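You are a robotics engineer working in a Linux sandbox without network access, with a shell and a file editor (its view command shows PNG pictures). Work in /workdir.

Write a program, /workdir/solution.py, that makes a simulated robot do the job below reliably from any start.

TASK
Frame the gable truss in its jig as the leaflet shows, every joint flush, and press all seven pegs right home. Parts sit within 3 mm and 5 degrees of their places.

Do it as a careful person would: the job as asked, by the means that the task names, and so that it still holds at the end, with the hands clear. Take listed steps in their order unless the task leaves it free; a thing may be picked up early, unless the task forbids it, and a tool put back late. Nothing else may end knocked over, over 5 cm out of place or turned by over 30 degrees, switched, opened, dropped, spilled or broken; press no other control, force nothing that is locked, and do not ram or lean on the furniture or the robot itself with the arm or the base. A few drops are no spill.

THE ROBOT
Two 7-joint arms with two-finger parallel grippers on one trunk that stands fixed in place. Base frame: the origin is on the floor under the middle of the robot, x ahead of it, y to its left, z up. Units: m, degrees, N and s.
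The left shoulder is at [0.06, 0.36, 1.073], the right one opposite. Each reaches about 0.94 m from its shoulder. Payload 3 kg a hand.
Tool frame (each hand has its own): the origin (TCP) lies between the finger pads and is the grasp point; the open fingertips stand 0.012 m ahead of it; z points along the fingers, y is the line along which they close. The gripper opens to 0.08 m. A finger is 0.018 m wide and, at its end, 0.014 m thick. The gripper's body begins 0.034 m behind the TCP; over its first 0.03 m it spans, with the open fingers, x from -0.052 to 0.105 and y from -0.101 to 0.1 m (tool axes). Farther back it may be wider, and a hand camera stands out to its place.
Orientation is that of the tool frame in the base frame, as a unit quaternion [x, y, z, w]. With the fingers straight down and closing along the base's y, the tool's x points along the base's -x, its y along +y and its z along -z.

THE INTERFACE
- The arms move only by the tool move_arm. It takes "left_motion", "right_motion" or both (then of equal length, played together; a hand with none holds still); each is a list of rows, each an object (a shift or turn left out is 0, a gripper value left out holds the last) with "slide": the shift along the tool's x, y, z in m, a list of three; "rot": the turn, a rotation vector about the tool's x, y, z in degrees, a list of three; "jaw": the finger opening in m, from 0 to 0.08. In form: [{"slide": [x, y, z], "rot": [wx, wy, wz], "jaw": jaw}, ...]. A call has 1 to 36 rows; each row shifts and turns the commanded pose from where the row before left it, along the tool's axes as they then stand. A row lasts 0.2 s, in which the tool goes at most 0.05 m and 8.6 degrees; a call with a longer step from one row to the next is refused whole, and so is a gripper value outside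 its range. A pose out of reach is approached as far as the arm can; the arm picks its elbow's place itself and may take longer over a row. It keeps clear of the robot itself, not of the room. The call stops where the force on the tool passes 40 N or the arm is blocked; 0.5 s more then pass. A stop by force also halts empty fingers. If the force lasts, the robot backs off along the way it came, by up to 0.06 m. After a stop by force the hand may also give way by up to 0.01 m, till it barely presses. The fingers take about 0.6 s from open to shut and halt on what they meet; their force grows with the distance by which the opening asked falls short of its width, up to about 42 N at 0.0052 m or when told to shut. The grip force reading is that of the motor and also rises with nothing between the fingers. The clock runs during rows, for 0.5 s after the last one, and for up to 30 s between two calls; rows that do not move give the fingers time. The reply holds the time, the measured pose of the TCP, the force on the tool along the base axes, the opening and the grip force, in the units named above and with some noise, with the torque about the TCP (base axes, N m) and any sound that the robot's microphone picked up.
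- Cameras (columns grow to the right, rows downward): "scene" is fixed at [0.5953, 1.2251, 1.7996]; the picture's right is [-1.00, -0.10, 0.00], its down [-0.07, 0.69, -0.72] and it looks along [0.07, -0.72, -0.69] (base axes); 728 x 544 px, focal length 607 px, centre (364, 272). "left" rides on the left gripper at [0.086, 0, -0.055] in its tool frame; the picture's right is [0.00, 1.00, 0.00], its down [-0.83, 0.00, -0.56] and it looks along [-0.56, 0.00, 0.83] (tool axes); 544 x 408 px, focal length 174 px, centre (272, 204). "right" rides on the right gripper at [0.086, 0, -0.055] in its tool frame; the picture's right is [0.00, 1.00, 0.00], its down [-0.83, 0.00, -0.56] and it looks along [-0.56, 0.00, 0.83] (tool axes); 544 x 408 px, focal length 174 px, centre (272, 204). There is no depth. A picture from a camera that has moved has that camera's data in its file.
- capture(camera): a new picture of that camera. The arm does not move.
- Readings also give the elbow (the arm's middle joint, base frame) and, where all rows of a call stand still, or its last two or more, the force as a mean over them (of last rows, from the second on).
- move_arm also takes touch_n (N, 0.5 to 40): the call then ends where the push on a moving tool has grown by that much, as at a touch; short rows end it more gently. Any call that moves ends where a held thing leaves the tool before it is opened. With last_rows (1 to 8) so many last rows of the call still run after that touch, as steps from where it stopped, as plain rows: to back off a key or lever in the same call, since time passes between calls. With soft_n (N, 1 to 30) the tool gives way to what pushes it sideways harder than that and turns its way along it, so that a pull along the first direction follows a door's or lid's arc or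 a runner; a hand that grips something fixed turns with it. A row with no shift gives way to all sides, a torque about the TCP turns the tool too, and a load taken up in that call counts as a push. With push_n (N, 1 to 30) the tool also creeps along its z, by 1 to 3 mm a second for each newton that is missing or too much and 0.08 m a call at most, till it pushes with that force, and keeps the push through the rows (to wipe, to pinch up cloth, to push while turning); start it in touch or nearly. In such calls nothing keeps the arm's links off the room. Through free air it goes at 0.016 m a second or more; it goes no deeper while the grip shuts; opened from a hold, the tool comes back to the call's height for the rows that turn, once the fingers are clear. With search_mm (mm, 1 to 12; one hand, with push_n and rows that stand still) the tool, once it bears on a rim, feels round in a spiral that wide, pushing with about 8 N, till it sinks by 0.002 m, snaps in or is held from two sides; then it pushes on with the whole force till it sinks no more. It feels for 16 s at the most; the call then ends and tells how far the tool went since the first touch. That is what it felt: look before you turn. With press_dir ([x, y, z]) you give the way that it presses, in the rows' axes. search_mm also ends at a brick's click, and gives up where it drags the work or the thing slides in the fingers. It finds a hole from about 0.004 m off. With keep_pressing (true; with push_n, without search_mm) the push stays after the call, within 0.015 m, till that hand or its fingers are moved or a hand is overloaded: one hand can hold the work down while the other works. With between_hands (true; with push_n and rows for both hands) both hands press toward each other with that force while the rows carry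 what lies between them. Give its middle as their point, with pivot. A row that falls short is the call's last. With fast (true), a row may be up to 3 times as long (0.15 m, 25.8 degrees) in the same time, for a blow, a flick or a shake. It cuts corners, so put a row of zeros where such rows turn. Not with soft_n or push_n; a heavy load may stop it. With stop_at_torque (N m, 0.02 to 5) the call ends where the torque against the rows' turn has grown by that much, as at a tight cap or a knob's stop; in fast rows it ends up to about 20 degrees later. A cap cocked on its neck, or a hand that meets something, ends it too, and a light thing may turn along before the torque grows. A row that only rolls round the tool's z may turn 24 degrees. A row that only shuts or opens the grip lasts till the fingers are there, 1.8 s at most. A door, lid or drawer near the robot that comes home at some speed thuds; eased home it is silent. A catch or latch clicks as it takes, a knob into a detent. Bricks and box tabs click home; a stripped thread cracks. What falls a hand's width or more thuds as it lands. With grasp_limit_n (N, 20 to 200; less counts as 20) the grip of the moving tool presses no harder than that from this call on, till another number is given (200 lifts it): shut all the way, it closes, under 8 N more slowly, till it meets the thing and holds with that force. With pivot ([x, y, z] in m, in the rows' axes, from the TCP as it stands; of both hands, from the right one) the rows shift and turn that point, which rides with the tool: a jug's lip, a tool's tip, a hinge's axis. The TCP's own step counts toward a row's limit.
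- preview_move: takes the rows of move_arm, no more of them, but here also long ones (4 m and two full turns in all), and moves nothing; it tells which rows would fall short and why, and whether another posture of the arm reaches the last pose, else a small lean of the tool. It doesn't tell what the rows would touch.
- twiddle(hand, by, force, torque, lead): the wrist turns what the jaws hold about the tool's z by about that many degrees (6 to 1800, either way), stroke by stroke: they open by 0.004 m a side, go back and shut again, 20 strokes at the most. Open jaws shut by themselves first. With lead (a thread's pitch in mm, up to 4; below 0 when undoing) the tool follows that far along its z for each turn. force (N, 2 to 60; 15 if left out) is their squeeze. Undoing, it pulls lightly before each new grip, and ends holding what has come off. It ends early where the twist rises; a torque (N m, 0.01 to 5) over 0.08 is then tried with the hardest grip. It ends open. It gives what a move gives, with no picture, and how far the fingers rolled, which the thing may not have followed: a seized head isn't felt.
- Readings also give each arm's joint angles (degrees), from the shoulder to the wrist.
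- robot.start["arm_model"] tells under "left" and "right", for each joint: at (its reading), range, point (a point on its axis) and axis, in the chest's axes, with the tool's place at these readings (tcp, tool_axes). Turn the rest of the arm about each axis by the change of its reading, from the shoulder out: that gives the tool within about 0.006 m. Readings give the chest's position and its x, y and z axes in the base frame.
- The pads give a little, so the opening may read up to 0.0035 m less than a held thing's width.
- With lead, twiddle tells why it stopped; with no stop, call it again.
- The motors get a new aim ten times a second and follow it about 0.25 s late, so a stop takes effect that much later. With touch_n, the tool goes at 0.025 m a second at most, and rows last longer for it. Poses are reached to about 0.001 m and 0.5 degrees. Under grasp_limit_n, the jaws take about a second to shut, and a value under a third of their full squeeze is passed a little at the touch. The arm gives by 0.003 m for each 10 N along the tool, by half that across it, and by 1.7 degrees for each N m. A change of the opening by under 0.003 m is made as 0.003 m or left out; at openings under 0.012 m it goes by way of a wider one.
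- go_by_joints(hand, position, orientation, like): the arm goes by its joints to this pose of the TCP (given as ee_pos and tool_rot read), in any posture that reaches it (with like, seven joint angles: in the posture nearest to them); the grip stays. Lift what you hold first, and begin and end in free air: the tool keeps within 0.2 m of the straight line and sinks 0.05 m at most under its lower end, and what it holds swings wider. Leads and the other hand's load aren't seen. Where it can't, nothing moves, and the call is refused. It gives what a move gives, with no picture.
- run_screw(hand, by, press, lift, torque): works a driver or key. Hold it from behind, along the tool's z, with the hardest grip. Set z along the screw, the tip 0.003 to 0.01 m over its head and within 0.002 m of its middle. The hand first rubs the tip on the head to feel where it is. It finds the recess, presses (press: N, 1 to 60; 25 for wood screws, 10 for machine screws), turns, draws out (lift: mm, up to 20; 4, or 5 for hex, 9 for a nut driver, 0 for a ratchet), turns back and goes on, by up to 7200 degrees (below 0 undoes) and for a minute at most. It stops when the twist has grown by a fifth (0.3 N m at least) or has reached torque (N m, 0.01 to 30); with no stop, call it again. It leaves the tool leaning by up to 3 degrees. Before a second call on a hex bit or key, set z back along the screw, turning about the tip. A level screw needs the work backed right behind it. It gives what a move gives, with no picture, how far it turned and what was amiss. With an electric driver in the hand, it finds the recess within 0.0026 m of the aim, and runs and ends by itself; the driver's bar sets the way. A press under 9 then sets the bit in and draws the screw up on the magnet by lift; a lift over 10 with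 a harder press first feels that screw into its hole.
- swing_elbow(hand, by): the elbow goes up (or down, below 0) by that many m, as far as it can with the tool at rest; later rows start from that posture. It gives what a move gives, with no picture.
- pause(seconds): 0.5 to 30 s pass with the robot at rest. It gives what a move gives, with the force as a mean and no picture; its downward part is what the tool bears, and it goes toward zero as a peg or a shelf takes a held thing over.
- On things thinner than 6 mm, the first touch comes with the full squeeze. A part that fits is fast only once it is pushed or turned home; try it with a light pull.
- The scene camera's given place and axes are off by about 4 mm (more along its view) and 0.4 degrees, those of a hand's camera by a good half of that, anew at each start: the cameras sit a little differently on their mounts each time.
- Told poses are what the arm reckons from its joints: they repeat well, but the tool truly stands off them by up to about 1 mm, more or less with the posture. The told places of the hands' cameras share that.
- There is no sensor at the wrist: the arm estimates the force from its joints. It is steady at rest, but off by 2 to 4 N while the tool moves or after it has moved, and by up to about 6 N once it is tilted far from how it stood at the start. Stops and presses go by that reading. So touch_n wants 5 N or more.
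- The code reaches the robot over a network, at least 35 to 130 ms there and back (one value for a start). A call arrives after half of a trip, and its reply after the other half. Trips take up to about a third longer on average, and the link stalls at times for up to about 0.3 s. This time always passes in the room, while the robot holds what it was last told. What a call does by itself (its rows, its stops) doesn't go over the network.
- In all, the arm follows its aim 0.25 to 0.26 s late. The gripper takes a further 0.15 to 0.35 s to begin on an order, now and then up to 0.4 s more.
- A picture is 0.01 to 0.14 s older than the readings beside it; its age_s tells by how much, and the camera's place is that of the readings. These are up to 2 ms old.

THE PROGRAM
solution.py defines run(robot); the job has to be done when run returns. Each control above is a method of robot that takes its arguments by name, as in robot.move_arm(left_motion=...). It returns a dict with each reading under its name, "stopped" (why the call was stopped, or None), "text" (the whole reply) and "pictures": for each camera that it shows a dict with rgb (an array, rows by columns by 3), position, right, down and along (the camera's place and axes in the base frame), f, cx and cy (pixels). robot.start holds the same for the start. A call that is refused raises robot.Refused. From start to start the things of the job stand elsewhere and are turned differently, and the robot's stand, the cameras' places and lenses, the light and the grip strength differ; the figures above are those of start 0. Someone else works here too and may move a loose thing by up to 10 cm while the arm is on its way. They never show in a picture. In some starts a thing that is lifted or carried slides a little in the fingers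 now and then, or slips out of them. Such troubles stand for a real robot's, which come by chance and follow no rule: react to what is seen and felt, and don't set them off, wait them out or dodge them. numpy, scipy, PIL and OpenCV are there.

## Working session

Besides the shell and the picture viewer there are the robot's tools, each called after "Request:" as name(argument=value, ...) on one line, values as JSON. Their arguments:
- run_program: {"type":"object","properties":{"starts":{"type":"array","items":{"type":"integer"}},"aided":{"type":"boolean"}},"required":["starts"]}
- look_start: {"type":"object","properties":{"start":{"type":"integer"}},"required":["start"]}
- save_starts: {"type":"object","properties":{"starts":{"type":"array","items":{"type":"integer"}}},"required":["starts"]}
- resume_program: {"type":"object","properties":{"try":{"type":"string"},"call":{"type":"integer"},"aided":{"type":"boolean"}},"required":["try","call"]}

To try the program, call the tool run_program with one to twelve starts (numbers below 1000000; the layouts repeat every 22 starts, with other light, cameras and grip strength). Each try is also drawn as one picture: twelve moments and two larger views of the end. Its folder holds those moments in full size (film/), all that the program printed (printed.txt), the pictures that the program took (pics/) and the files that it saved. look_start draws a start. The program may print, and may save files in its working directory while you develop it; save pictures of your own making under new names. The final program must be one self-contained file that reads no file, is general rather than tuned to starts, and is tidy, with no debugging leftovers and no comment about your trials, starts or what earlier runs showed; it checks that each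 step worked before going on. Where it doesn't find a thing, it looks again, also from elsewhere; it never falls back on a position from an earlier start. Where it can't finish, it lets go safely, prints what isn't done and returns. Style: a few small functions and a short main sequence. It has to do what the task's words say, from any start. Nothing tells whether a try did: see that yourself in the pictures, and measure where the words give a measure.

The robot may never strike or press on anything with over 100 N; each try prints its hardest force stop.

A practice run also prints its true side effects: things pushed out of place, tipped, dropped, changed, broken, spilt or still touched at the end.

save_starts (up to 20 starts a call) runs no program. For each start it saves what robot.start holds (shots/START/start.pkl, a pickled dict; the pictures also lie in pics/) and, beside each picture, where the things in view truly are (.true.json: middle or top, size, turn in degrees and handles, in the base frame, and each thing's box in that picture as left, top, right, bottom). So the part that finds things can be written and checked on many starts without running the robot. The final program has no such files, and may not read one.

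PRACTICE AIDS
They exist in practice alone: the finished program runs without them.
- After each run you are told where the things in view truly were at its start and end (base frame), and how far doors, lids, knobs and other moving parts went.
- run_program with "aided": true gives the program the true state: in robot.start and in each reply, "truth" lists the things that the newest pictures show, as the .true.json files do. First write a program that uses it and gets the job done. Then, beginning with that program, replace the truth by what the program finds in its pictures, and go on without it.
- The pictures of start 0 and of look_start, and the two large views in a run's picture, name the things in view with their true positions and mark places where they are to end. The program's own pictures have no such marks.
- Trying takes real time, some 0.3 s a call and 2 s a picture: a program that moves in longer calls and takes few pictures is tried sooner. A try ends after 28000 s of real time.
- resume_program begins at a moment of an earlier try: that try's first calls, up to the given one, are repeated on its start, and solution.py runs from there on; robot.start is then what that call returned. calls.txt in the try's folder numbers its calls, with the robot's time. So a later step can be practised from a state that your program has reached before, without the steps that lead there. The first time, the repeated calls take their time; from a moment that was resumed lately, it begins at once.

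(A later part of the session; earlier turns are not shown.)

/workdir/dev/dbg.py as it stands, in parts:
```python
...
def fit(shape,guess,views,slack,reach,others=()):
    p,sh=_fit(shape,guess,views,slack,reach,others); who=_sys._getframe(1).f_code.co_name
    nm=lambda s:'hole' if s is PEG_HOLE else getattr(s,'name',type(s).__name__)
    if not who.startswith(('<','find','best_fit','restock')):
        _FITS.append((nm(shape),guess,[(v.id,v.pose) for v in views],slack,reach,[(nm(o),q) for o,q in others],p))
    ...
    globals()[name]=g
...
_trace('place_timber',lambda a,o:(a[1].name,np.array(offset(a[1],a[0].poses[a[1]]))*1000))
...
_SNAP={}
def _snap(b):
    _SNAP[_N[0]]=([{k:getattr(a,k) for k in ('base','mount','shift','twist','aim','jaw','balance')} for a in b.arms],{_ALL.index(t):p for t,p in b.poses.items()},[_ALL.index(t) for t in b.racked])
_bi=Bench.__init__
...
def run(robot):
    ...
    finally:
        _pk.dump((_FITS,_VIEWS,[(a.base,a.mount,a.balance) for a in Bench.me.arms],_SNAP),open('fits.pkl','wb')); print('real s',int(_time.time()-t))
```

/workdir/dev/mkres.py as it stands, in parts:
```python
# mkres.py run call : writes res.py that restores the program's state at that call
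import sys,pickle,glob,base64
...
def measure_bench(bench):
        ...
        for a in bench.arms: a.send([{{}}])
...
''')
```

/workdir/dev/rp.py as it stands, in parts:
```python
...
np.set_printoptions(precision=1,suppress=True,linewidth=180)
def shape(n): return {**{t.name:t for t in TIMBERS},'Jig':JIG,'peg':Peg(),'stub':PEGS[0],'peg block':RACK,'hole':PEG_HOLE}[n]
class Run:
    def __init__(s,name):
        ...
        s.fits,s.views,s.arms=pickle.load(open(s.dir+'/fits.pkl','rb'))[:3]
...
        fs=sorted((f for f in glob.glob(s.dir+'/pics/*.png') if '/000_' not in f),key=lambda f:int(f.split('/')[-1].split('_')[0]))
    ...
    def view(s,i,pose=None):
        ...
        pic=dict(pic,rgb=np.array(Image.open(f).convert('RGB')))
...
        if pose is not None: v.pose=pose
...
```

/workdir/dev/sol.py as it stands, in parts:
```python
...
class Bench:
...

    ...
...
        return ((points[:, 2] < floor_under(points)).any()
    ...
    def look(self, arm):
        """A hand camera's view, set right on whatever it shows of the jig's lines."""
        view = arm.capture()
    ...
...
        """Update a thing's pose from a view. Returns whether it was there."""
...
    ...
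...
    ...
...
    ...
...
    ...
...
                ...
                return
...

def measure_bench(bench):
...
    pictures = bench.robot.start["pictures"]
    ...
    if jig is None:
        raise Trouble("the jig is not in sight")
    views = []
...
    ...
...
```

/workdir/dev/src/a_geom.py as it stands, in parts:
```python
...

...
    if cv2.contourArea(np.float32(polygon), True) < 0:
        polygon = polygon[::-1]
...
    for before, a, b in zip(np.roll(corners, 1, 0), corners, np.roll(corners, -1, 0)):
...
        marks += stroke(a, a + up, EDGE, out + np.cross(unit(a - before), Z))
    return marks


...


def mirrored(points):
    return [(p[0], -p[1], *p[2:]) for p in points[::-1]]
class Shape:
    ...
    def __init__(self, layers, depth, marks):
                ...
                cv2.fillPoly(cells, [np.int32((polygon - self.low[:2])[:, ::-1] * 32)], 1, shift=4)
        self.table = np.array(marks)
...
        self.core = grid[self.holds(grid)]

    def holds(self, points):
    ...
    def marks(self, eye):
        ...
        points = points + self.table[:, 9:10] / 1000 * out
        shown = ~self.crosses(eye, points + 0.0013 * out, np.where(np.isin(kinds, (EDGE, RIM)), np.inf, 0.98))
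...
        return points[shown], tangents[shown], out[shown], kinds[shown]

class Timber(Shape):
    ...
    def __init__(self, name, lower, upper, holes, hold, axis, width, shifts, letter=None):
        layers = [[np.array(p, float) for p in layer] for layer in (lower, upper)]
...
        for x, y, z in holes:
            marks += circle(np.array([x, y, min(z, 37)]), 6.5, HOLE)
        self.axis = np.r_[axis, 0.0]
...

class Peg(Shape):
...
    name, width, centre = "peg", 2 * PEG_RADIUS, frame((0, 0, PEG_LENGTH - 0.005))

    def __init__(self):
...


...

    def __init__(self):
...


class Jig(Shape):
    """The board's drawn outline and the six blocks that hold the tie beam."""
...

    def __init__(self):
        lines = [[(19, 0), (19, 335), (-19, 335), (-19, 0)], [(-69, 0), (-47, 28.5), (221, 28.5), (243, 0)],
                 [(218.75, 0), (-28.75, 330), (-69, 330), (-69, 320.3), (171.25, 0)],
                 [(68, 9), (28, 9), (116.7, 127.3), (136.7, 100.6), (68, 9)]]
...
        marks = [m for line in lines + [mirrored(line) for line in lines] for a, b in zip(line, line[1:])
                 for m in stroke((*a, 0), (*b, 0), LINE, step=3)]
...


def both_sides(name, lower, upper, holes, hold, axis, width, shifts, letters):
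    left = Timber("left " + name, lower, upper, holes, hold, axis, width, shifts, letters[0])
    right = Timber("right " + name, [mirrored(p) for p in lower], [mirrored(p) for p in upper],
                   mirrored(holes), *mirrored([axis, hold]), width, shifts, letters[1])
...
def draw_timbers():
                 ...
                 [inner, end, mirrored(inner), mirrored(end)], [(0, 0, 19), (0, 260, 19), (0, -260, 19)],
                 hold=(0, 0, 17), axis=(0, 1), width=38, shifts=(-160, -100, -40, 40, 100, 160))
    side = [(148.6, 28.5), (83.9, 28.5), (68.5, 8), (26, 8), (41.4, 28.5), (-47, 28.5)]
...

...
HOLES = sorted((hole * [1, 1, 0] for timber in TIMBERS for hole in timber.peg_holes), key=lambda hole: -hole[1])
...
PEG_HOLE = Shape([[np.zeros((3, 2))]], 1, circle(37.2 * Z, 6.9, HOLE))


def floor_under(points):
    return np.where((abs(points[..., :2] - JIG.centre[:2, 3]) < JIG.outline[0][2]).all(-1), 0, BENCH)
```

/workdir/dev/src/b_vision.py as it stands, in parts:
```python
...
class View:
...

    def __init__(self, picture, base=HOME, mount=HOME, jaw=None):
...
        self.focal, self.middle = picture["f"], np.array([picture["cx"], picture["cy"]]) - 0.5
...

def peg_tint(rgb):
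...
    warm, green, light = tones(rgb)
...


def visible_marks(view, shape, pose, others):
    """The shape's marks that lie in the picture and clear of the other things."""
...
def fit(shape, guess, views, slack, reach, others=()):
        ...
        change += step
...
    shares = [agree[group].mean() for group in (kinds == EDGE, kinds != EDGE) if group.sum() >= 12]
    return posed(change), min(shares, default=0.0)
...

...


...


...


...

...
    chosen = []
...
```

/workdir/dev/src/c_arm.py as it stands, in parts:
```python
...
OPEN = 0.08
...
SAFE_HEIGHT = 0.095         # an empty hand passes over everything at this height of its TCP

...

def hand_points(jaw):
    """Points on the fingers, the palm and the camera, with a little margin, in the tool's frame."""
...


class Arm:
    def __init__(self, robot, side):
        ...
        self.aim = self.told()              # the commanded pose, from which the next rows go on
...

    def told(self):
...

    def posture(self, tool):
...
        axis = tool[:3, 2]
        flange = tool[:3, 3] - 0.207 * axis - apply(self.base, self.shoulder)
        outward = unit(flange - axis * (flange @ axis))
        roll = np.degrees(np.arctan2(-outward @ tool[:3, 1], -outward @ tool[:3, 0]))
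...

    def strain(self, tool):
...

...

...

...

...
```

View /tmp/o.png

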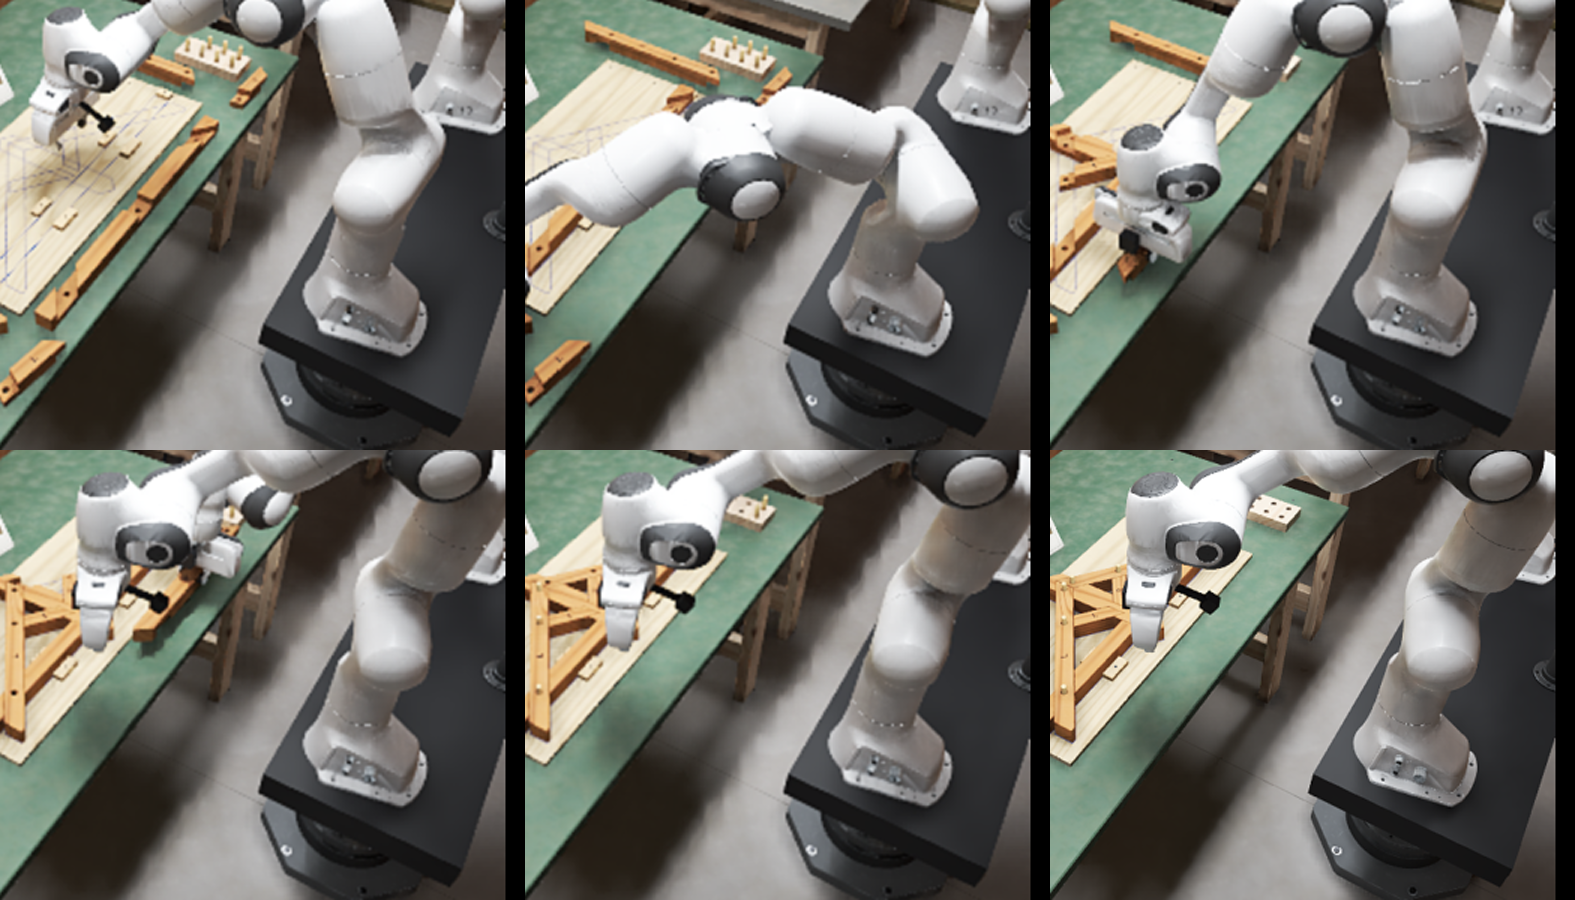

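```bash
cd /workdir/dev; cp -r src src_v1; python3 - <<'E'
from ed import *
sub('src/a_geom.py','''def mirrored(points):''','''def edges(polygon, low, high, rounding=0.0):
    """Marks along the edges of an upright prism."""
    if cv2.contourArea(np.float32(polygon), True) < 0:
        polygon = polygon[::-1]
    marks, corners, up = [], np.c_[polygon, np.full(len(polygon), low)], (high - low) * Z
    for before, a, b in zip(np.roll(corners, 1, 0), corners, np.roll(corners, -1, 0)):
        out = np.cross(unit(b - a), Z)
        marks += stroke(a, b, EDGE, out - Z) + stroke(a + up, b + up, EDGE, out + Z, rounding)
        marks += stroke(a, a + up, EDGE, out + np.cross(unit(a - before), Z))
    return marks


def rectangle(x0, x1, y0, y1):
    return np.array([(x0, y0), (x1, y0), (x1, y1), (x0, y1)], float)


def mirrored(points):''',
'''        shown = ~self.crosses(eye, points + 0.0013 * out, np.where(np.isin(kinds, (EDGE, RIM)), np.inf, 0.98))
''','''        shown = ~self.crosses(eye, points + 0.0013 * out, np.where(np.isin(kinds, (EDGE, RIM)), np.inf, 0.98))
        sunk = (kinds == HOLE) & (points[:, 2] < 0.03)
        shown[sunk] = ~self.crosses(eye * [1, 1, 0.88], points[sunk], 0.98)
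''',
'''        marks = [m for level, layer in enumerate(layers) for p in layer for m in self.edges(p, 19 * level)]
''','''        marks = sum([edges(p, 0, 19) for p in layers[0]] + [edges(p, 19, 38, 1.6) for p in layers[1]], [])
''','min(z, 37.2)]), 6.7, HOLE)','min(z, 37)]), 6.5, HOLE)',
'''        self.table = np.array(marks)
''','''        self.table = np.array(marks)
        grid = (lattice(*map(np.arange, self.low, self.high, (6, 6, 9.5))) + 4.5 * Z) / 1000
        self.core = grid[self.holds(grid)]
''','''        grid = lattice(*map(np.arange, self.low, self.high, (8, 8, 19))) / 1000 + 0.009 * Z
        self.core = grid[self.holds(grid)]
''','','hold=(0, 0, 16)','hold=(0, 0, 17)')
between('src/a_geom.py','''
    @staticmethod
    def edges''','def both_sides','''

class Peg(Shape):
    """A peg standing on its origin."""
    name, width, centre = "peg", 2 * PEG_RADIUS, frame((0, 0, PEG_LENGTH - 0.005))

    def __init__(self):
        marks = stroke((6, 0, 2), (6, 0, 53), RIM, X, 6) + stroke((-6, 0, 2), (-6, 0, 53), RIM, -X, 6)
        marks += circle(53 * Z, 4, RIM, 1, 2) + circle(2 * Z, 4, RIM, -1, 2)
        super().__init__([[np.array(circle(0 * Z, 6, RIM))[:, :2]]], 55, marks)


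class Rack(Shape):
    """The block in which the loose pegs stand."""
    name, outline = "peg block", [rectangle(-42.5, 42.5, -90, 90) / 1000]
    slots = lattice((-0.021, 0.021), (-0.0645, -0.0215, 0.0215, 0.0645), [0.008])

    def __init__(self):
        super().__init__([[1000 * self.outline[0]]], 28, edges(1000 * self.outline[0], 0, 28))


class Jig(Shape):
    """The board's drawn outline and the six blocks that hold the tie beam."""
    centre, outline = frame((0.08, 0, 0)), [rectangle(-174, 174, -370, 370) / 1000]

    def __init__(self):
        lines = [[(19, 0), (19, 335), (-19, 335), (-19, 0)], [(-69, 0), (-47, 28.5), (221, 28.5), (243, 0)],
                 [(218.75, 0), (-28.75, 330), (-69, 330), (-69, 320.3), (171.25, 0)],
                 [(68, 9), (28, 9), (116.7, 127.3), (136.7, 100.6), (68, 9)]]
        blocks = [rectangle(20, 41, 104, 156), rectangle(-44, -20, 100, 162), rectangle(-19, 19, 338, 362)]
        marks = [m for line in lines + [mirrored(line) for line in lines] for a, b in zip(line, line[1:])
                 for m in stroke((*a, 0), (*b, 0), LINE, step=3)]
        super().__init__([blocks + [block * [1, -1] for block in blocks]], 11, marks)


''')
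between('src/a_geom.py','JIG = Jig()',None,'''JIG, RACK, TIMBERS = Jig(), Rack(), draw_timbers()
HOLES = sorted((hole * [1, 1, 0] for timber in TIMBERS for hole in timber.peg_holes), key=lambda hole: -hole[1])
PEGS = [Peg() for _ in HOLES]
PEG_HOLE = Shape([[np.zeros((3, 2))]], 1, circle(37.2 * Z, 6.9, HOLE))
''')

sub('src/b_vision.py','''    def __init__(self, picture, base=HOME, mount=HOME, jaw=None):
        self.rgb = picture["rgb"].astype(np.float32)''','''    def __init__(self, picture, base=HOME, mount=HOME, jaw=None):
        self.rgb = np.float32(picture["rgb"])''',
'''    agree = found & (abs(misses(change)) < 1.3)
''','''    scales = np.concatenate([view.focal / norm(apply(guess, m[0]) - view.pose[:3, 3], axis=1)
                             for view, m in zip(views, matches)])
    agree = found & (abs(misses(change)) < np.maximum(1.3, 0.0007 * scales))
''')
between('src/b_vision.py','def peg_tint','def visible_marks','''def peg_tint(rgb):
    """Oak is yellower than the board and less red than the timber; bright colours pale."""
    warm, green, light = tones(rgb)
    glare = np.maximum(light - 4.8, 0)
    return np.tanh(np.minimum(20 * (warm + green + 0.23 * glare - 0.35), 8 * (warm + 3.6 * green - 0.7 * glare + 0.5)))


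''')
between('src/b_vision.py','def find_timber',None,'''def overlap(thing, pose, others):
    """The share of a thing that would lie inside the others or the bench."""
    core = apply(pose, thing.core)
    return np.mean(np.any([core[:, 2] < floor_under(core)]
                          + [other.holds(apply(inv(where), core)) for other, where in others], axis=0))


def best_fit(thing, guesses, views, slack, reach, others):
    """The guess that fits best where the thing can lie, as (pose, share)."""
    fits = [fit(thing, guess, views, slack, reach, others) for guess in guesses]
    return max((f for f in fits if overlap(thing, f[0], others) < 0.2), key=lambda f: f[1], default=(None, 0))


def flat_guesses(thing, views, others, area, floor, count):
    """Poses in which a timber or the peg block may lie at about this height."""
    plan = Plan(views, pale_tint if thing is RACK else timber_tint, [floor + 0.008, floor + 0.027], *area, 0.004)
    plan.blank([(other, pose) for other, pose in others if floor < 0.02])
    return [frame((x, y, floor + thing.centre[2, 3]), yaw * Z) @ inv(thing.centre)
            for x, y, yaw in plan.candidates(thing.outline, range(0, 360, 4), count)]


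def peg_guesses(views, others, area, count):
    """Poses in which a loose peg may lie, lean or stand: where its colour stands out in all views."""
    def tint_at(points):
        return np.mean([sample(tinted, view.project(points)) for view, tinted in zip(views, tints)], axis=0)

    tints = [np.float32(np.where(view.free, peg_tint(cv2.GaussianBlur(view.rgb, (0, 0), 0.7)), -0.5)) for view in views]
    cells = lattice(*map(np.arange, (*area[0], BENCH + 0.006), (*area[1], 0.07), (0.004, 0.004, 0.006)))
    cells = cells[np.argsort(-tint_at(cells.reshape(-1, len(set(cells[:, 2])), 3)).ravel())[:6000]]
    cells = cells[(cells[:, 2] > floor_under(cells))
                  & ~np.any([other.holds(apply(inv(pose), cells)) for other, pose in others], axis=0)][:1500]
    rod, rated = lattice([0], [0], np.linspace(-0.022, 0.022, 5)), []
    for yaw, pitch in itertools.product(range(0, 180, 12), (-65, -40, -15, 0, 15, 40, 65, 90)):
        turn = frame(turn=yaw * Z) @ frame(turn=(90 - pitch) * Y)
        inside, left, right, ends = (tint_at(cells[:, None] + apply(turn, points)).mean(1)
                                     for points in (rod, rod + 0.01 * Y, rod - 0.01 * Y, 1.55 * rod[::4]))
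        score = inside - 0.7 * np.maximum(left, right) - 0.3 * ends
        rated += [(score[i], frame(cells[i]) @ turn) for i in np.argsort(-score)[:40]]
    chosen = []
    for _, pose in sorted(rated, key=lambda r: -r[0]):
        if len(chosen) < count and all(norm((pose - other)[:3, 3]) > 0.012 for other in chosen):
            chosen.append(pose)
    return [pose @ frame(-PEG_LENGTH / 2 * Z) for pose in chosen]
''')
sub('src/a_geom.py','''PEG_HOLE = Shape([[np.zeros((3, 2))]], 1, circle(37.2 * Z, 6.9, HOLE))
''','''PEG_HOLE = Shape([[np.zeros((3, 2))]], 1, circle(37.2 * Z, 6.9, HOLE))


def floor_under(points):
    return np.where((abs(points[..., :2] - JIG.centre[:2, 3]) < JIG.outline[0][2]).all(-1), 0, BENCH)
''')

between('src/c_arm.py','def hand_points','class Arm','''def hand_points(jaw):
    """Points on the fingers, the palm and the camera, with a little margin, in the tool's frame."""
    finger = [(0, 0.013), (0.008, 0.013), (0.015, 0.013), (0, 0), (0.016, 0), (0, -0.012), (0.019, -0.012),
              (0.01, -0.023), (0.028, -0.023)]
    return np.vstack([[(x, side * (jaw / 2 + y), z) for x in (-0.01, 0, 0.01) for side in (1, -1) for y, z in finger],
                      lattice(np.linspace(-0.025, 0.025, 6), np.linspace(-0.102, 0.102, 23), [-0.031]),
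                      lattice([-0.052], np.linspace(-0.04, 0.04, 9), [-0.056]),
                      lattice((0.075, 0.085, 0.095, 0.105), np.linspace(-0.024, 0.024, 7), [-0.035])])


''')
between('src/c_arm.py','    def posture','    def send','''    def posture(self, tool):
        """For a tool pose: the wrist's distance from the shoulder, the last joint's roll, the sine of the wrist's bend."""
        axis = tool[:3, 2]
        flange = tool[:3, 3] - 0.207 * axis - apply(self.base, self.shoulder)
        outward = unit(flange - axis * (flange @ axis))
        roll = np.degrees(np.arctan2(-outward @ tool[:3, 1], -outward @ tool[:3, 0]))
        wrist, middle = flange - 0.088 * outward, self.roll_range.mean()
        stretch = norm(wrist)
        slope = np.arccos(min(1, (stretch ** 2 + 0.048) / (0.786 * stretch))) - np.arcsin(wrist[2] / stretch) + 0.21
        forearm = np.cos(slope) * unit(wrist * [1, 1, 0]) - np.sin(slope) * Z
        return stretch, middle + (roll - middle + 180) % 360 - 180, forearm @ outward

    def strain(self, tool):
        """0 for an easy pose, more near the arm's limits, infinite beyond them."""
        stretch, roll, bend = self.posture(tool)
        spare = min(roll - self.roll_range[0], self.roll_range[1] - roll)
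        if not 0.34 < stretch < 0.714 or spare < 12:
            return np.inf
        return (max(0, (stretch - 0.69) / 0.012) ** 2 + max(0, (30 - spare) / 12) ** 2 + abs(roll) / 300
                + 20 * norm(tool[:2, 2]) * max(0, 0.5 - bend))

''')
sub('src/c_arm.py','''        self.jaw = OPEN
''','''        self.jaw, self.snaps = OPEN, 0
        self.balance = np.ones(3)           # takes the colour cast out of the camera's pictures
''','''            if self.reading["stopped"]:
                break
''','''            self.snaps += "snap" in self.reading["text"]
            if self.reading["stopped"]:
                break
''','''        return View(picture, self.base, self.mount, self.width)
''','''        view = View(picture, self.base, self.mount, self.width)
        view.rgb *= self.balance
        return view
''','''        """Find the camera's mounting error and the jig's exact place from views of its lines."""''',
'''        """Find the camera's mounting error, its colour cast and the jig's exact place from views of the board."""''',
'((0.2, 0, -10), (0.11, 80, 0), (0.11, 0, 0), (0.11, -80, 0))','((0.2, 0, -10), (0.14, 0, 22), (0.11, 80, 0), (0.08, 0, -28), (0.11, -80, 0))',
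'''        self.trust(views[-1])
''','''        board = sample(views[0].rgb, views[0].project(lattice(*[np.linspace(0.05, 0.15, 20)] * 2, [0]) + (0, spot[1] - 0.1, 0)))
        self.balance = np.median(BOARD_COLOUR * board[:, 1:2] / (board + 1e-3), axis=0)
        self.trust(views[-1])
''','''SAFE_HEIGHT =''','''BOARD_COLOUR = np.array([1.068, 1, 0.874])
SAFE_HEIGHT =''')
between('src/c_arm.py','    def press','    def park','''    def press(self, limit):
        """Bear down step by step, easing off sideways loads, up to a force or until something snaps home."""
        rest = self.force
        for _ in range(18):
            load = self.force - rest
            if load[2] > (12 if self.snaps else limit):
                break
            nudge = frame(np.r_[0.00012 * load[:2], -0.003 if load[2] < 25 else -0.002])
            self.move(nudge @ self.shift @ self.base @ self.aim @ self.twist, step=0.003)

''')
E
cat > src/d_frame.py <<'E'
# ---------------------------------------------------------------- the bench

WORK_AREA = np.array([(-0.28, -0.85), (0.4, 0.85)])


class Bench:
    """The two arms, and where the things are known to lie."""

    def __init__(self, robot):
        self.robot = robot
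        self.arms = [Arm(robot, "left"), Arm(robot, "right")]
        self.poses = {}
        self.racked = list(PEGS)

    def others(self, but=None):
        return [(thing, pose) for thing, pose in self.poses.items() if thing is not but]

    def clashes(self, points, but=None):
        """Whether any of the points lies in the bench, the jig or a thing."""
        return ((points[:, 2] < floor_under(points)).any()
                or any(shape.holds(apply(inv(pose), points)).any() for shape, pose in self.others(but) + [(JIG, HOME)]))

    def use(self, arm):
        for other in self.arms:
            if other is not arm:
                other.park()
        return arm

    def look(self, arm):
        """A hand camera's view, set right on whatever it shows of the jig's lines."""
        view = arm.capture()
        jig, share = fit(JIG, HOME, [view], (1, 1, 1, 0.15, 0.15, 0.15), 3, self.others())
        if share > 0.5:
            view.pose = inv(jig) @ view.pose
        arm.trust(view)
        return view

    def refit(self, thing, view, slack, reach):
        """Update a thing's pose from a view. Returns whether it was there."""
        pose, share = fit(thing, self.poses[thing], [view], slack, reach, self.others(thing))
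        if share > 0.55:
            self.poses[thing] = pose
        return share > 0.55

    def survey(self, spots, height):
        """Views of some spots by the hand nearest to them."""
        arm = self.use(min(self.arms, key=lambda a: abs(apply(a.base, a.shoulder)[1] - np.mean(spots, axis=0)[1])))
        views = []
        for spot in spots:
            arm.travel(arm.viewpoint(spot, height), OPEN)
            views.append(self.look(arm))
        return views

    def find(self, thing, views, area, fallen):
        """Search an area for a thing that lies flat on the bench or has fallen. Returns whether it was found."""
        others = self.others()
        if thing in PEGS:
            pose, share = best_fit(thing, peg_guesses(views, others, area, 10), views, (5, 5, 8, 12, 12, 0.01), 5, others)
        else:
            guesses = [guess for floor in ((BENCH, 0.012, 0.036) if fallen else [BENCH])
                       for guess in flat_guesses(thing, views, others, area, floor, 8)]
            slack = (15, 10, 10, 6, 8, 5) if fallen else (15, 10, 1, 0.3, 0.3, 5)
            pose, share = best_fit(thing, guesses, views, slack, 11 if fallen else 7, others)
        if share > 0.68:
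            self.poses[thing] = pose
            if thing is RACK:
                self.restock(views)
        return thing in self.poses

    def restock(self, views):
        """See which slots of the peg block hold a peg; the nearest ones are to be used first."""
        fits = [fit(PEGS[0], self.poses[RACK] @ frame(slot), views, (1, 1, 0.5, 1, 1, 0.01), 3, self.others())
                for slot in RACK.slots]
        found = [pose for pose, share in sorted(fits, key=lambda f: -f[1]) if share > 0.5][:len(self.racked)]
        shoulder = apply(self.arms[1].base, self.arms[1].shoulder)
        del self.racked[len(found):]
        self.poses.update(zip(self.racked, sorted(found, key=lambda pose: norm(pose[:3, 3] - shoulder))))

    def seek(self, thing):
        """Look for a thing round where it was last known to be, then along the whole bench."""
        if thing in self.racked:
            self.poses = {other: pose for other, pose in self.others() if other not in self.racked}
            self.seek(RACK)
            if thing in self.racked:
                return
        spots = [(0.02, y) for y in (-0.55, -0.25, 0.05, 0.35, 0.65)] + [(-0.12, y) for y in (0.5, 0.2, -0.1, -0.4, -0.7)]
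        if thing in self.poses:
            spots.insert(0, (self.poses.pop(thing) @ thing.centre)[:2, 3])
        for spot in spots:
            views = self.survey(spot + rectangle(-0.05, 0.11, -0.07, 0.07), 0.13 if thing in PEGS else 0.18)
            if self.find(thing, views, np.clip(spot + np.array([[-0.22], [0.24]]), *WORK_AREA), thing is not RACK):
                return
        raise Trouble("the %s is not in sight" % thing.name)


def measure_bench(bench):
    """Find the jig, calibrate both hand cameras on it, and find the timbers and the pegs."""
    pictures = bench.robot.start["pictures"]
    jig = find_jig([View(p, jaw=None if name == "scene" else OPEN) for name, p in pictures.items()])
    if jig is None:
        for arm in bench.arms:
            arm.park()
        scene = View(bench.robot.capture(camera="scene")["pictures"]["scene"])
        jig = find_jig([scene] + [arm.capture() for arm in bench.arms])
    if jig is None:
        raise Trouble("the jig is not in sight")
    views = []
    for arm in bench.arms:
        arm.base = inv(frame(jig[:3, 3], bearing(jig[:3, 0]) * Z))
    for arm, side in zip(bench.arms[::-1], (-1, 1)):
        bench.use(arm).calibrate()
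        views += bench.survey([(-0.1, 0.2 * side), (-0.06, 0.47 * side), (0.08, 0.55 * side)], 0.2)
    for thing in sorted(TIMBERS, key=lambda t: -len(t.core)) + [RACK]:
        bench.find(thing, views, WORK_AREA, fallen=False)
E
cat > src/e_pegs.py <<'E'
# ---------------------------------------------------------------- carrying

CARRY_HEIGHT = 0.064        # a carried thing's underside passes over the truss and the pegs
HOVER = 0.05                # a held thing is lined up this far over its goal
PEG_START = 0.025           # a peg is let go in its hole with its foot this high


def grip_width(thing, grip):
    return PEG_LENGTH if abs(grip[2, 1]) > 0.9 else thing.width


def finger_room(bench, thing, pose, grip):
    """How much wider than the thing the fingers can open there; 0 if the hand does not fit."""
    return next((gap for gap in (0.016, 0.006)
                 if not bench.clashes(apply(pose @ grip, hand_points(grip_width(thing, grip) + gap)), thing)), 0)


def offset(thing, pose, goal=HOME):
    """How far a thing's worst point is from the goal: sideways, and in height."""
    gaps = apply(pose, thing.core) - apply(goal, thing.core)
    return norm(gaps[:, :2], axis=1).max(), abs(gaps[:, 2]).max()


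class Carry:
    """One hand takes a thing in one grip (the tool's pose in the thing's frame) and lifts or slides it to a goal."""

    def __init__(self, bench, thing, arm, grip, goal, lifted):
        self.bench, self.thing, self.arm, self.grip, self.goal, self.lifted = bench, thing, arm, grip, goal, lifted
        self.width = grip_width(thing, grip)
        self.bias = HOME        # from where the thing is to where the camera, close beside it, makes it out to be

    def run(self):
        """Returns whether the thing is seen where the hand left it."""
        if self.grasp():
            self.bench.racked = [peg for peg in self.bench.racked if peg is not self.thing]
            self.lift_and_lower() if self.lifted else self.slide()
            self.bench.poses[self.thing] = self.arm.tool @ inv(self.grip)
        return self.let_go()

    def grasp(self):
        bench, thing, arm = self.bench, self.thing, self.bench.use(self.arm)
        tool, gap = bench.poses[thing] @ self.grip, finger_room(bench, thing, bench.poses[thing], self.grip)
        arm.travel(raised(tool, max(0.03, 0.076 - tool[2, 3])), min(self.width + gap, OPEN))
        if not bench.refit(thing, bench.look(arm), (6, 6, 1.5, 1, 1, 3 if thing in TIMBERS else 0.01), 11):
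            return False
        tool = bench.poses[thing] @ self.grip
        arm.move(raised(tool, max(0.027, 0.055 - tool[2, 3])))
        arm.move(tool, step=0.004, touch_n=10)
        if (arm.tool - tool)[2, 3] > 0.003 or not arm.close_on(self.width):
            return False
        if thing in TIMBERS:
            known = self.grip
            self.measure()
            self.bias = frame(thing.axis * ((known - self.grip)[:3, 3] @ thing.axis))
            self.grip = known
        return True

    def measure(self):
        """See how the thing sits in the fingers and, for a peg over a hole, just where that is."""
        bench, thing, view = self.bench, self.thing, self.arm.capture()
        bench.poses[thing] = self.arm.tool @ inv(self.grip)
        view = bench.look(self.arm)
        bench.poses[thing] = self.arm.tool @ inv(self.grip) @ self.bias
        bench.refit(thing, view, (6, 1, 4, 0.7, 5, 1 if thing in TIMBERS else 0.01), 16)
        self.grip = self.bias @ inv(bench.poses[thing]) @ self.arm.tool
        if thing in PEGS and self.goal[2, 2] > 0.9:
            hole, share = fit(PEG_HOLE, raised(self.goal, -PEG_START), [view], (3, 3, 0.01, 0.01, 0.01, 0.01), 5)
            if share > 0.6:
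                self.goal = raised(hole, PEG_START)

    def slide(self):
        way = (self.goal - self.bench.poses[self.thing]) @ self.thing.centre
        self.arm.move(frame(way[:3, 3] * [1, 1, 0]) @ self.arm.tool, step=0.012)

    def lift_and_lower(self):
        """Carry the thing over its goal and ease it down, trying a little to each side where it catches."""
        arm, tool = self.arm, self.goal @ self.grip
        arm.move(raised(arm.tool, 0.025), step=0.008)
        arm.travel(raised(tool, HOVER), height=CARRY_HEIGHT + (tool - self.goal)[2, 3], step=0.025)
        for aside in 0.0015 * np.array([0 * X, X, -X, Y, -Y, 2 * X, -2 * X, 0 * X]):
            for _ in range(3):
                if not arm.holds(self.width):
                    return
                arm.move(raised(tool, HOVER), step=0.01)
                before = self.grip
                self.measure()
                tool = frame((self.goal @ self.thing.centre)[:3, :3] @ aside * [1, 1, 0]) @ self.goal @ self.grip
                if max(offset(self.thing, inv(self.grip), inv(before))) < 0.006:
                    break
            arm.move(raised(tool, HOVER - 0.005), step=0.005)
            arm.move(raised(tool, -0.005), step=0.003, touch_n=10)
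            if (arm.tool - tool)[2, 3] < 0.004:
                return

    def let_go(self):
        arm, held = self.arm, self.arm.holds(self.width)
        arm.set_jaw(min(max(arm.jaw, self.width + 0.006, arm.width + 0.006 * (arm.jaw == 0)), OPEN))
        arm.move(raised(arm.tool, max(0.03, 0.105 - arm.tool[2, 3])), step=0.012)
        return held and self.bench.refit(self.thing, self.bench.look(arm), (2, 2, 5, 1, 1, 1), 11)


# ---------------------------------------------------------------- planning

def timber_grips(timber, lifted):
    """Ways to hold a timber, as (cost, grip). To slide it, any hold will do."""
    leeway, cants = (0.045, [0]) if lifted else (0.2, [0, -8, 8])
    high = THICK - 0.01 - timber.centre[2, 3]
    spots = [(0, 0, 0)] + [(shift, 0, high) for shift in timber.shifts if 0 < abs(shift) <= leeway]
    grips = [(5 * (spot[0] / leeway) ** 2 + abs(lean) / 10 + abs(cant) + 200 * rise,
              timber.centre @ pointing_down(spot + rise * Z, flip, lean) @ frame(turn=cant * X))
             for spot, rise, flip, lean, cant in itertools.product(spots, (0, 0.006), (0, 180), range(-24, 31, 6), cants)]
    return [(cost, grip) for cost, grip in grips if not timber.holds(apply(grip, hand_points(timber.width + 0.016))).any()]


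def peg_grips(upright):
    """Ways to hold a peg, as (cost, grip): by its top to set it upright, else across or by both ends."""
    if upright:
        return ([(abs(lean) / 10, Peg.centre @ pointing_down((0, 0, 0), 0, lean)) for lean in range(-30, 43, 6)]
                + [(5, Peg.centre @ pointing_down((-0.0105, 0, -0.003), 0, lean)) for lean in (36, 45)])
    middle = frame(PEG_LENGTH / 2 * Z, -90 * Y)
    return ([(abs(x) * 50 + abs(lean) / 20, middle @ pointing_down((x, 0, 0.0075 + abs(lean) / 8000), 0, lean))
             for x in (0, -0.012, 0.012, -0.024, 0.024) for lean in (0, -20, 20)]
            + [(2 + abs(y) * 200, middle @ pointing_down((0, y, 0.0075), 90)) for y in (0, -0.006, 0.006)])


def alike(thing, pose):
    """The poses that cannot be told from this one: a peg may be turned about its axis, and end for end."""
    if thing not in PEGS:
        return [pose]
    axis = pose[:3, 2]
    level = frame(pose[:3, 3], bearing(axis) * Z) @ frame(turn=np.degrees(np.arctan2(norm(axis[:2]), axis[2])) * Y)
    return [level @ flip @ frame(turn=spin * Z)
            for flip in (HOME, frame(PEG_LENGTH * Z, 180 * X)) for spin in range(0, 360, 15)]


def stance(bench, thing, arm, grip, pose):
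    """The easiest way for an arm to hold a thing there in this grip, as (strain, the thing's pose)."""
    ways = [(max(arm.strain(p @ grip), arm.strain(raised(p @ grip, 0.07))) + 5 * abs((p @ grip)[2, 1]), p)
            for p in alike(thing, pose) if (p @ grip)[2, 2] < -0.55]
    return next((way for way in sorted(ways, key=lambda w: w[0])
                 if way[0] < np.inf and finger_room(bench, thing, way[1], grip)), (np.inf, None))


def lies_free(bench, thing, pose, margin):
    """Whether the thing would lie on one level there, on the bench and clear of the others."""
    points = apply(pose, thing.table[::3, :3] / 1000) * [1, 1, 0]
    floors = floor_under(points)
    around = np.vstack([points + d for d in lattice((-margin, margin), (-margin, margin), floors[0] + np.array([0.005, 0.025]))])
    return np.ptp(floors) == 0 and points[:, 0].min() > BENCH_FRONT and not bench.clashes(around, thing)


def resting_places(bench, thing):
    """Free places on and round the board where a thing can wait for another grip."""
    spots = [((0.17, y, 0), yaw) for y in (-0.28, -0.2, 0.2, 0.28) for yaw in range(0, 360, 30)]
    if thing in PEGS:
        lying = frame(PEG_RADIUS * Z, 90 * Y) @ frame(-PEG_LENGTH / 2 * Z)
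    else:
        lying = raised(inv(thing.centre), thing.centre[2, 3])
        spots += [((-0.14, y, BENCH), yaw) for y in (-0.3, -0.2, 0, 0.2) for yaw in (90, -90)]
        spots += [((0.08, y, BENCH), yaw) for y in (-0.42, 0.42) for yaw in (0, 180)]
    poses = [frame(spot, yaw * Z) @ lying for spot, yaw in spots]
    yield from (pose for pose in poses if lies_free(bench, thing, pose, 0.01))


def sliding_places(bench, timber):
    """Places nearer the robot to which a timber can be slid in a straight line."""
    start = bench.poses[timber]
    for yaw in range(90, 271, 15):
        way = [frame(frame(turn=yaw * Z)[:3, 0] * d) @ start for d in np.arange(0.02, 0.15, 0.02)]
        yield from list(itertools.takewhile(lambda pose: lies_free(bench, timber, pose, 0.005), way))[1::2]


def plan_carry(bench, thing, stages):
    """The next carry toward a thing's place.

    Each stage is (goals, grips, whether it is lifted). The first one ends in the place itself; each later one
    is needed only where those before it are out of reach, and ends where one of them can begin.
    """
    def best_from(pose):
        best = (np.inf, None, None)
        for cost, carry in sorted(carries, key=lambda c: c[0]):
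            if cost < best[0]:
                strain, start = stance(bench, thing, carry.arm, carry.grip, pose)
                best = min(best, (cost + strain, carry, start), key=lambda c: c[0])
        return best

    carries = []
    for number, (places, grips, lifted) in enumerate(stages):
        goals = sorted(((4 + 1.5 * best_from(pose)[0] if number else 0, pose) for pose in places), key=lambda g: g[0])
        for arm, (cost, grip) in itertools.product(bench.arms, grips):
            ends = ((onward, *stance(bench, thing, arm, grip, goal)) for onward, goal in goals if onward < np.inf)
            for onward, strain, goal in itertools.islice((end for end in ends if end[1] < np.inf), 3):
                carries.append((cost + onward + strain, Carry(bench, thing, arm, grip, goal, lifted)))
        cost, carry, start = best_from(bench.poses[thing])
        if cost < 5 + 5 * number:
            break
    if carry is None:
        raise Trouble("no hand can take the %s where it lies" % thing.name)
    bench.poses[thing] = start
    return carry
E
cat > src/z_main.py <<'E'
# ---------------------------------------------------------------- the job

def bring(bench, thing, stages, arrived):
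    """Carry a thing on until it is seen to have arrived, seeking it whenever it is not where expected."""
    seen = thing in bench.poses
    for _ in range(12):
        if not seen:
            bench.seek(thing)
        if arrived(bench.poses[thing]):
            return
        seen = plan_carry(bench, thing, stages()).run()
    raise Trouble("the %s would not go into its place" % thing.name)


def place_timber(bench, timber):
    def stages():
        yield [HOME], timber_grips(timber, True), True
        yield resting_places(bench, timber), timber_grips(timber, True), True
        yield sliding_places(bench, timber), timber_grips(timber, False), False

    bring(bench, timber, stages, lambda pose: np.less(offset(timber, pose), (0.003, 0.004)).all())


def drive_peg(bench, peg, hole):
    """Set a peg in its hole, if need be by way of the last hole, which both hands reach; then press it home."""
    def stages():
        yield [frame(hole + PEG_START * Z)], peg_grips(True), True
        yield [frame(HOLES[-1] + PEG_START * Z)], peg_grips(True), True
        yield resting_places(bench, peg), peg_grips(False), True

    def arrived(pose):
        ends = apply(pose, [0 * Z, PEG_LENGTH * Z]) - hole
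        return norm(ends[:, :2], axis=1).max() < 0.008 and ends[:, 2].min() < 0.031

    bring(bench, peg, stages, arrived)
    press_peg(bench, peg, hole)


def press_peg(bench, peg, hole):
    """Push a peg that stands in its hole right home with the shut fingertips."""
    carry = plan_carry(bench, peg, [([frame(hole + PEG_START * Z)], peg_grips(True), True)])
    arm, tool = bench.use(carry.arm), carry.goal @ carry.grip
    tool[:3, 3] = hole + PEG_LENGTH * Z - 0.013 * tool[:3, 2]
    arm.snaps = 0
    for _ in range(3):
        arm.travel(raised(tool, 0.035), 0)
        arm.move(raised(tool, 0.008), step=0.003, touch_n=8)
        arm.press(33)
        home = arm.snaps and (arm.tool - tool)[2, 3] < 0.007
        arm.move(raised(tool, 0.035), step=0.02)
        if home:
            bench.poses[peg] = frame(hole)
            return
    raise Trouble("a peg would not go home")


def run(robot):
    bench = Bench(robot)
    try:
        measure_bench(bench)
        for timber in TIMBERS:
            place_timber(bench, timber)
        for peg, hole in zip(PEGS, HOLES):
            drive_peg(bench, peg, hole)
    except Trouble as trouble:
        print("Not done:", trouble)
    for arm in bench.arms:
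        arm.park()
E
python3 - <<'E'
from ed import *
sub('src/e_pegs.py','''        bench, thing, view = self.bench, self.thing, self.arm.capture()
''','''        bench, thing = self.bench, self.thing
''')
sub('src/c_arm.py','''        self.trust(views[-1])
        return views
''','''        self.trust(views[-1])
''')
between('dbg.py',"_trace('find_timber'","_SNAP={}",'''def _gs(t,g):
    g=inv(t.centre)@g; return '%s lean %d y%+d'%(g[:3,3]*1000,round(-np.degrees(np.arcsin(np.clip(g[2,0],-1,1)))),round(g[1,1]))
_trace('best_fit',lambda a,o:(a[0].name,[v.id for v in a[2]],round(float(o[1]),2),o[0] is not None and _ps(o[0],a[0].centre)))
_trace('plan_carry',lambda a,o:(a[1].name,o.arm.side,_gs(a[1],o.grip),_ps(o.goal),o.lifted))
_trace('place_timber',lambda a,o:(a[1].name,np.array(offset(a[1],a[0].poses[a[1]]))*1000))
_trace('press_peg',lambda a,o:a[2]*1000)
_rs=Bench.restock
def _restock(s,v): _rs(s,v); _log('>> restock',len(s.racked))
Bench.restock=_restock
_ALL=TIMBERS+PEGS+[RACK]
''')
sub('dbg.py',"nm=lambda s:'stub' if s is STANDING_PEG else 'hole'","nm=lambda s:'hole'","('<','find')","('<','find','best_fit','restock')",
"""    nm=lambda t:t.name
""","","'aim','jaw')} for a in b.arms],{nm(t):p for t,p in b.poses.items()})","'aim','jaw','balance')} for a in b.arms],{_ALL.index(t):p for t,p in b.poses.items()},[_ALL.index(t) for t in b.racked])",
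"[(a.base,a.mount) for a in","[(a.base,a.mount,a.balance) for a in")
sub('rp.py',"'stub':STANDING_PEG","'stub':PEGS[0],'peg block':RACK","b,m=s.arms['right' in f] if 'scene' not in f else (s.arms[0][0],HOME)","b,m,*w=s.arms['right' in f] if 'scene' not in f else (s.arms[0][0],HOME)","v=View(pic,b,m,jaw); v.id=i","v=View(pic,b,m,jaw); v.id=i; v.rgb*=w[0] if w else 1",
"s.poses={}","s.poses={}; s.snap=pickle.load(open(s.dir+'/fits.pkl','rb'))[-1]")
between('mkres.py',"    by={{t.name","''')","""    bench.poses={{_ALL[n]:p for n,p in _STATE[1].items()}}; bench.racked=[_ALL[n] for n in _STATE[2]]
_dp=drive_peg
def drive_peg(b,p,h):
    if p not in b.poses or norm(b.poses[p]-frame(h))>1e-6: _dp(b,p,h)
""")
E
./build.sh dbg.py; python3 -c "import sol"; cd ..; python3 -c "import solution"; rm -f log.txt
```

```text
(no output)
```

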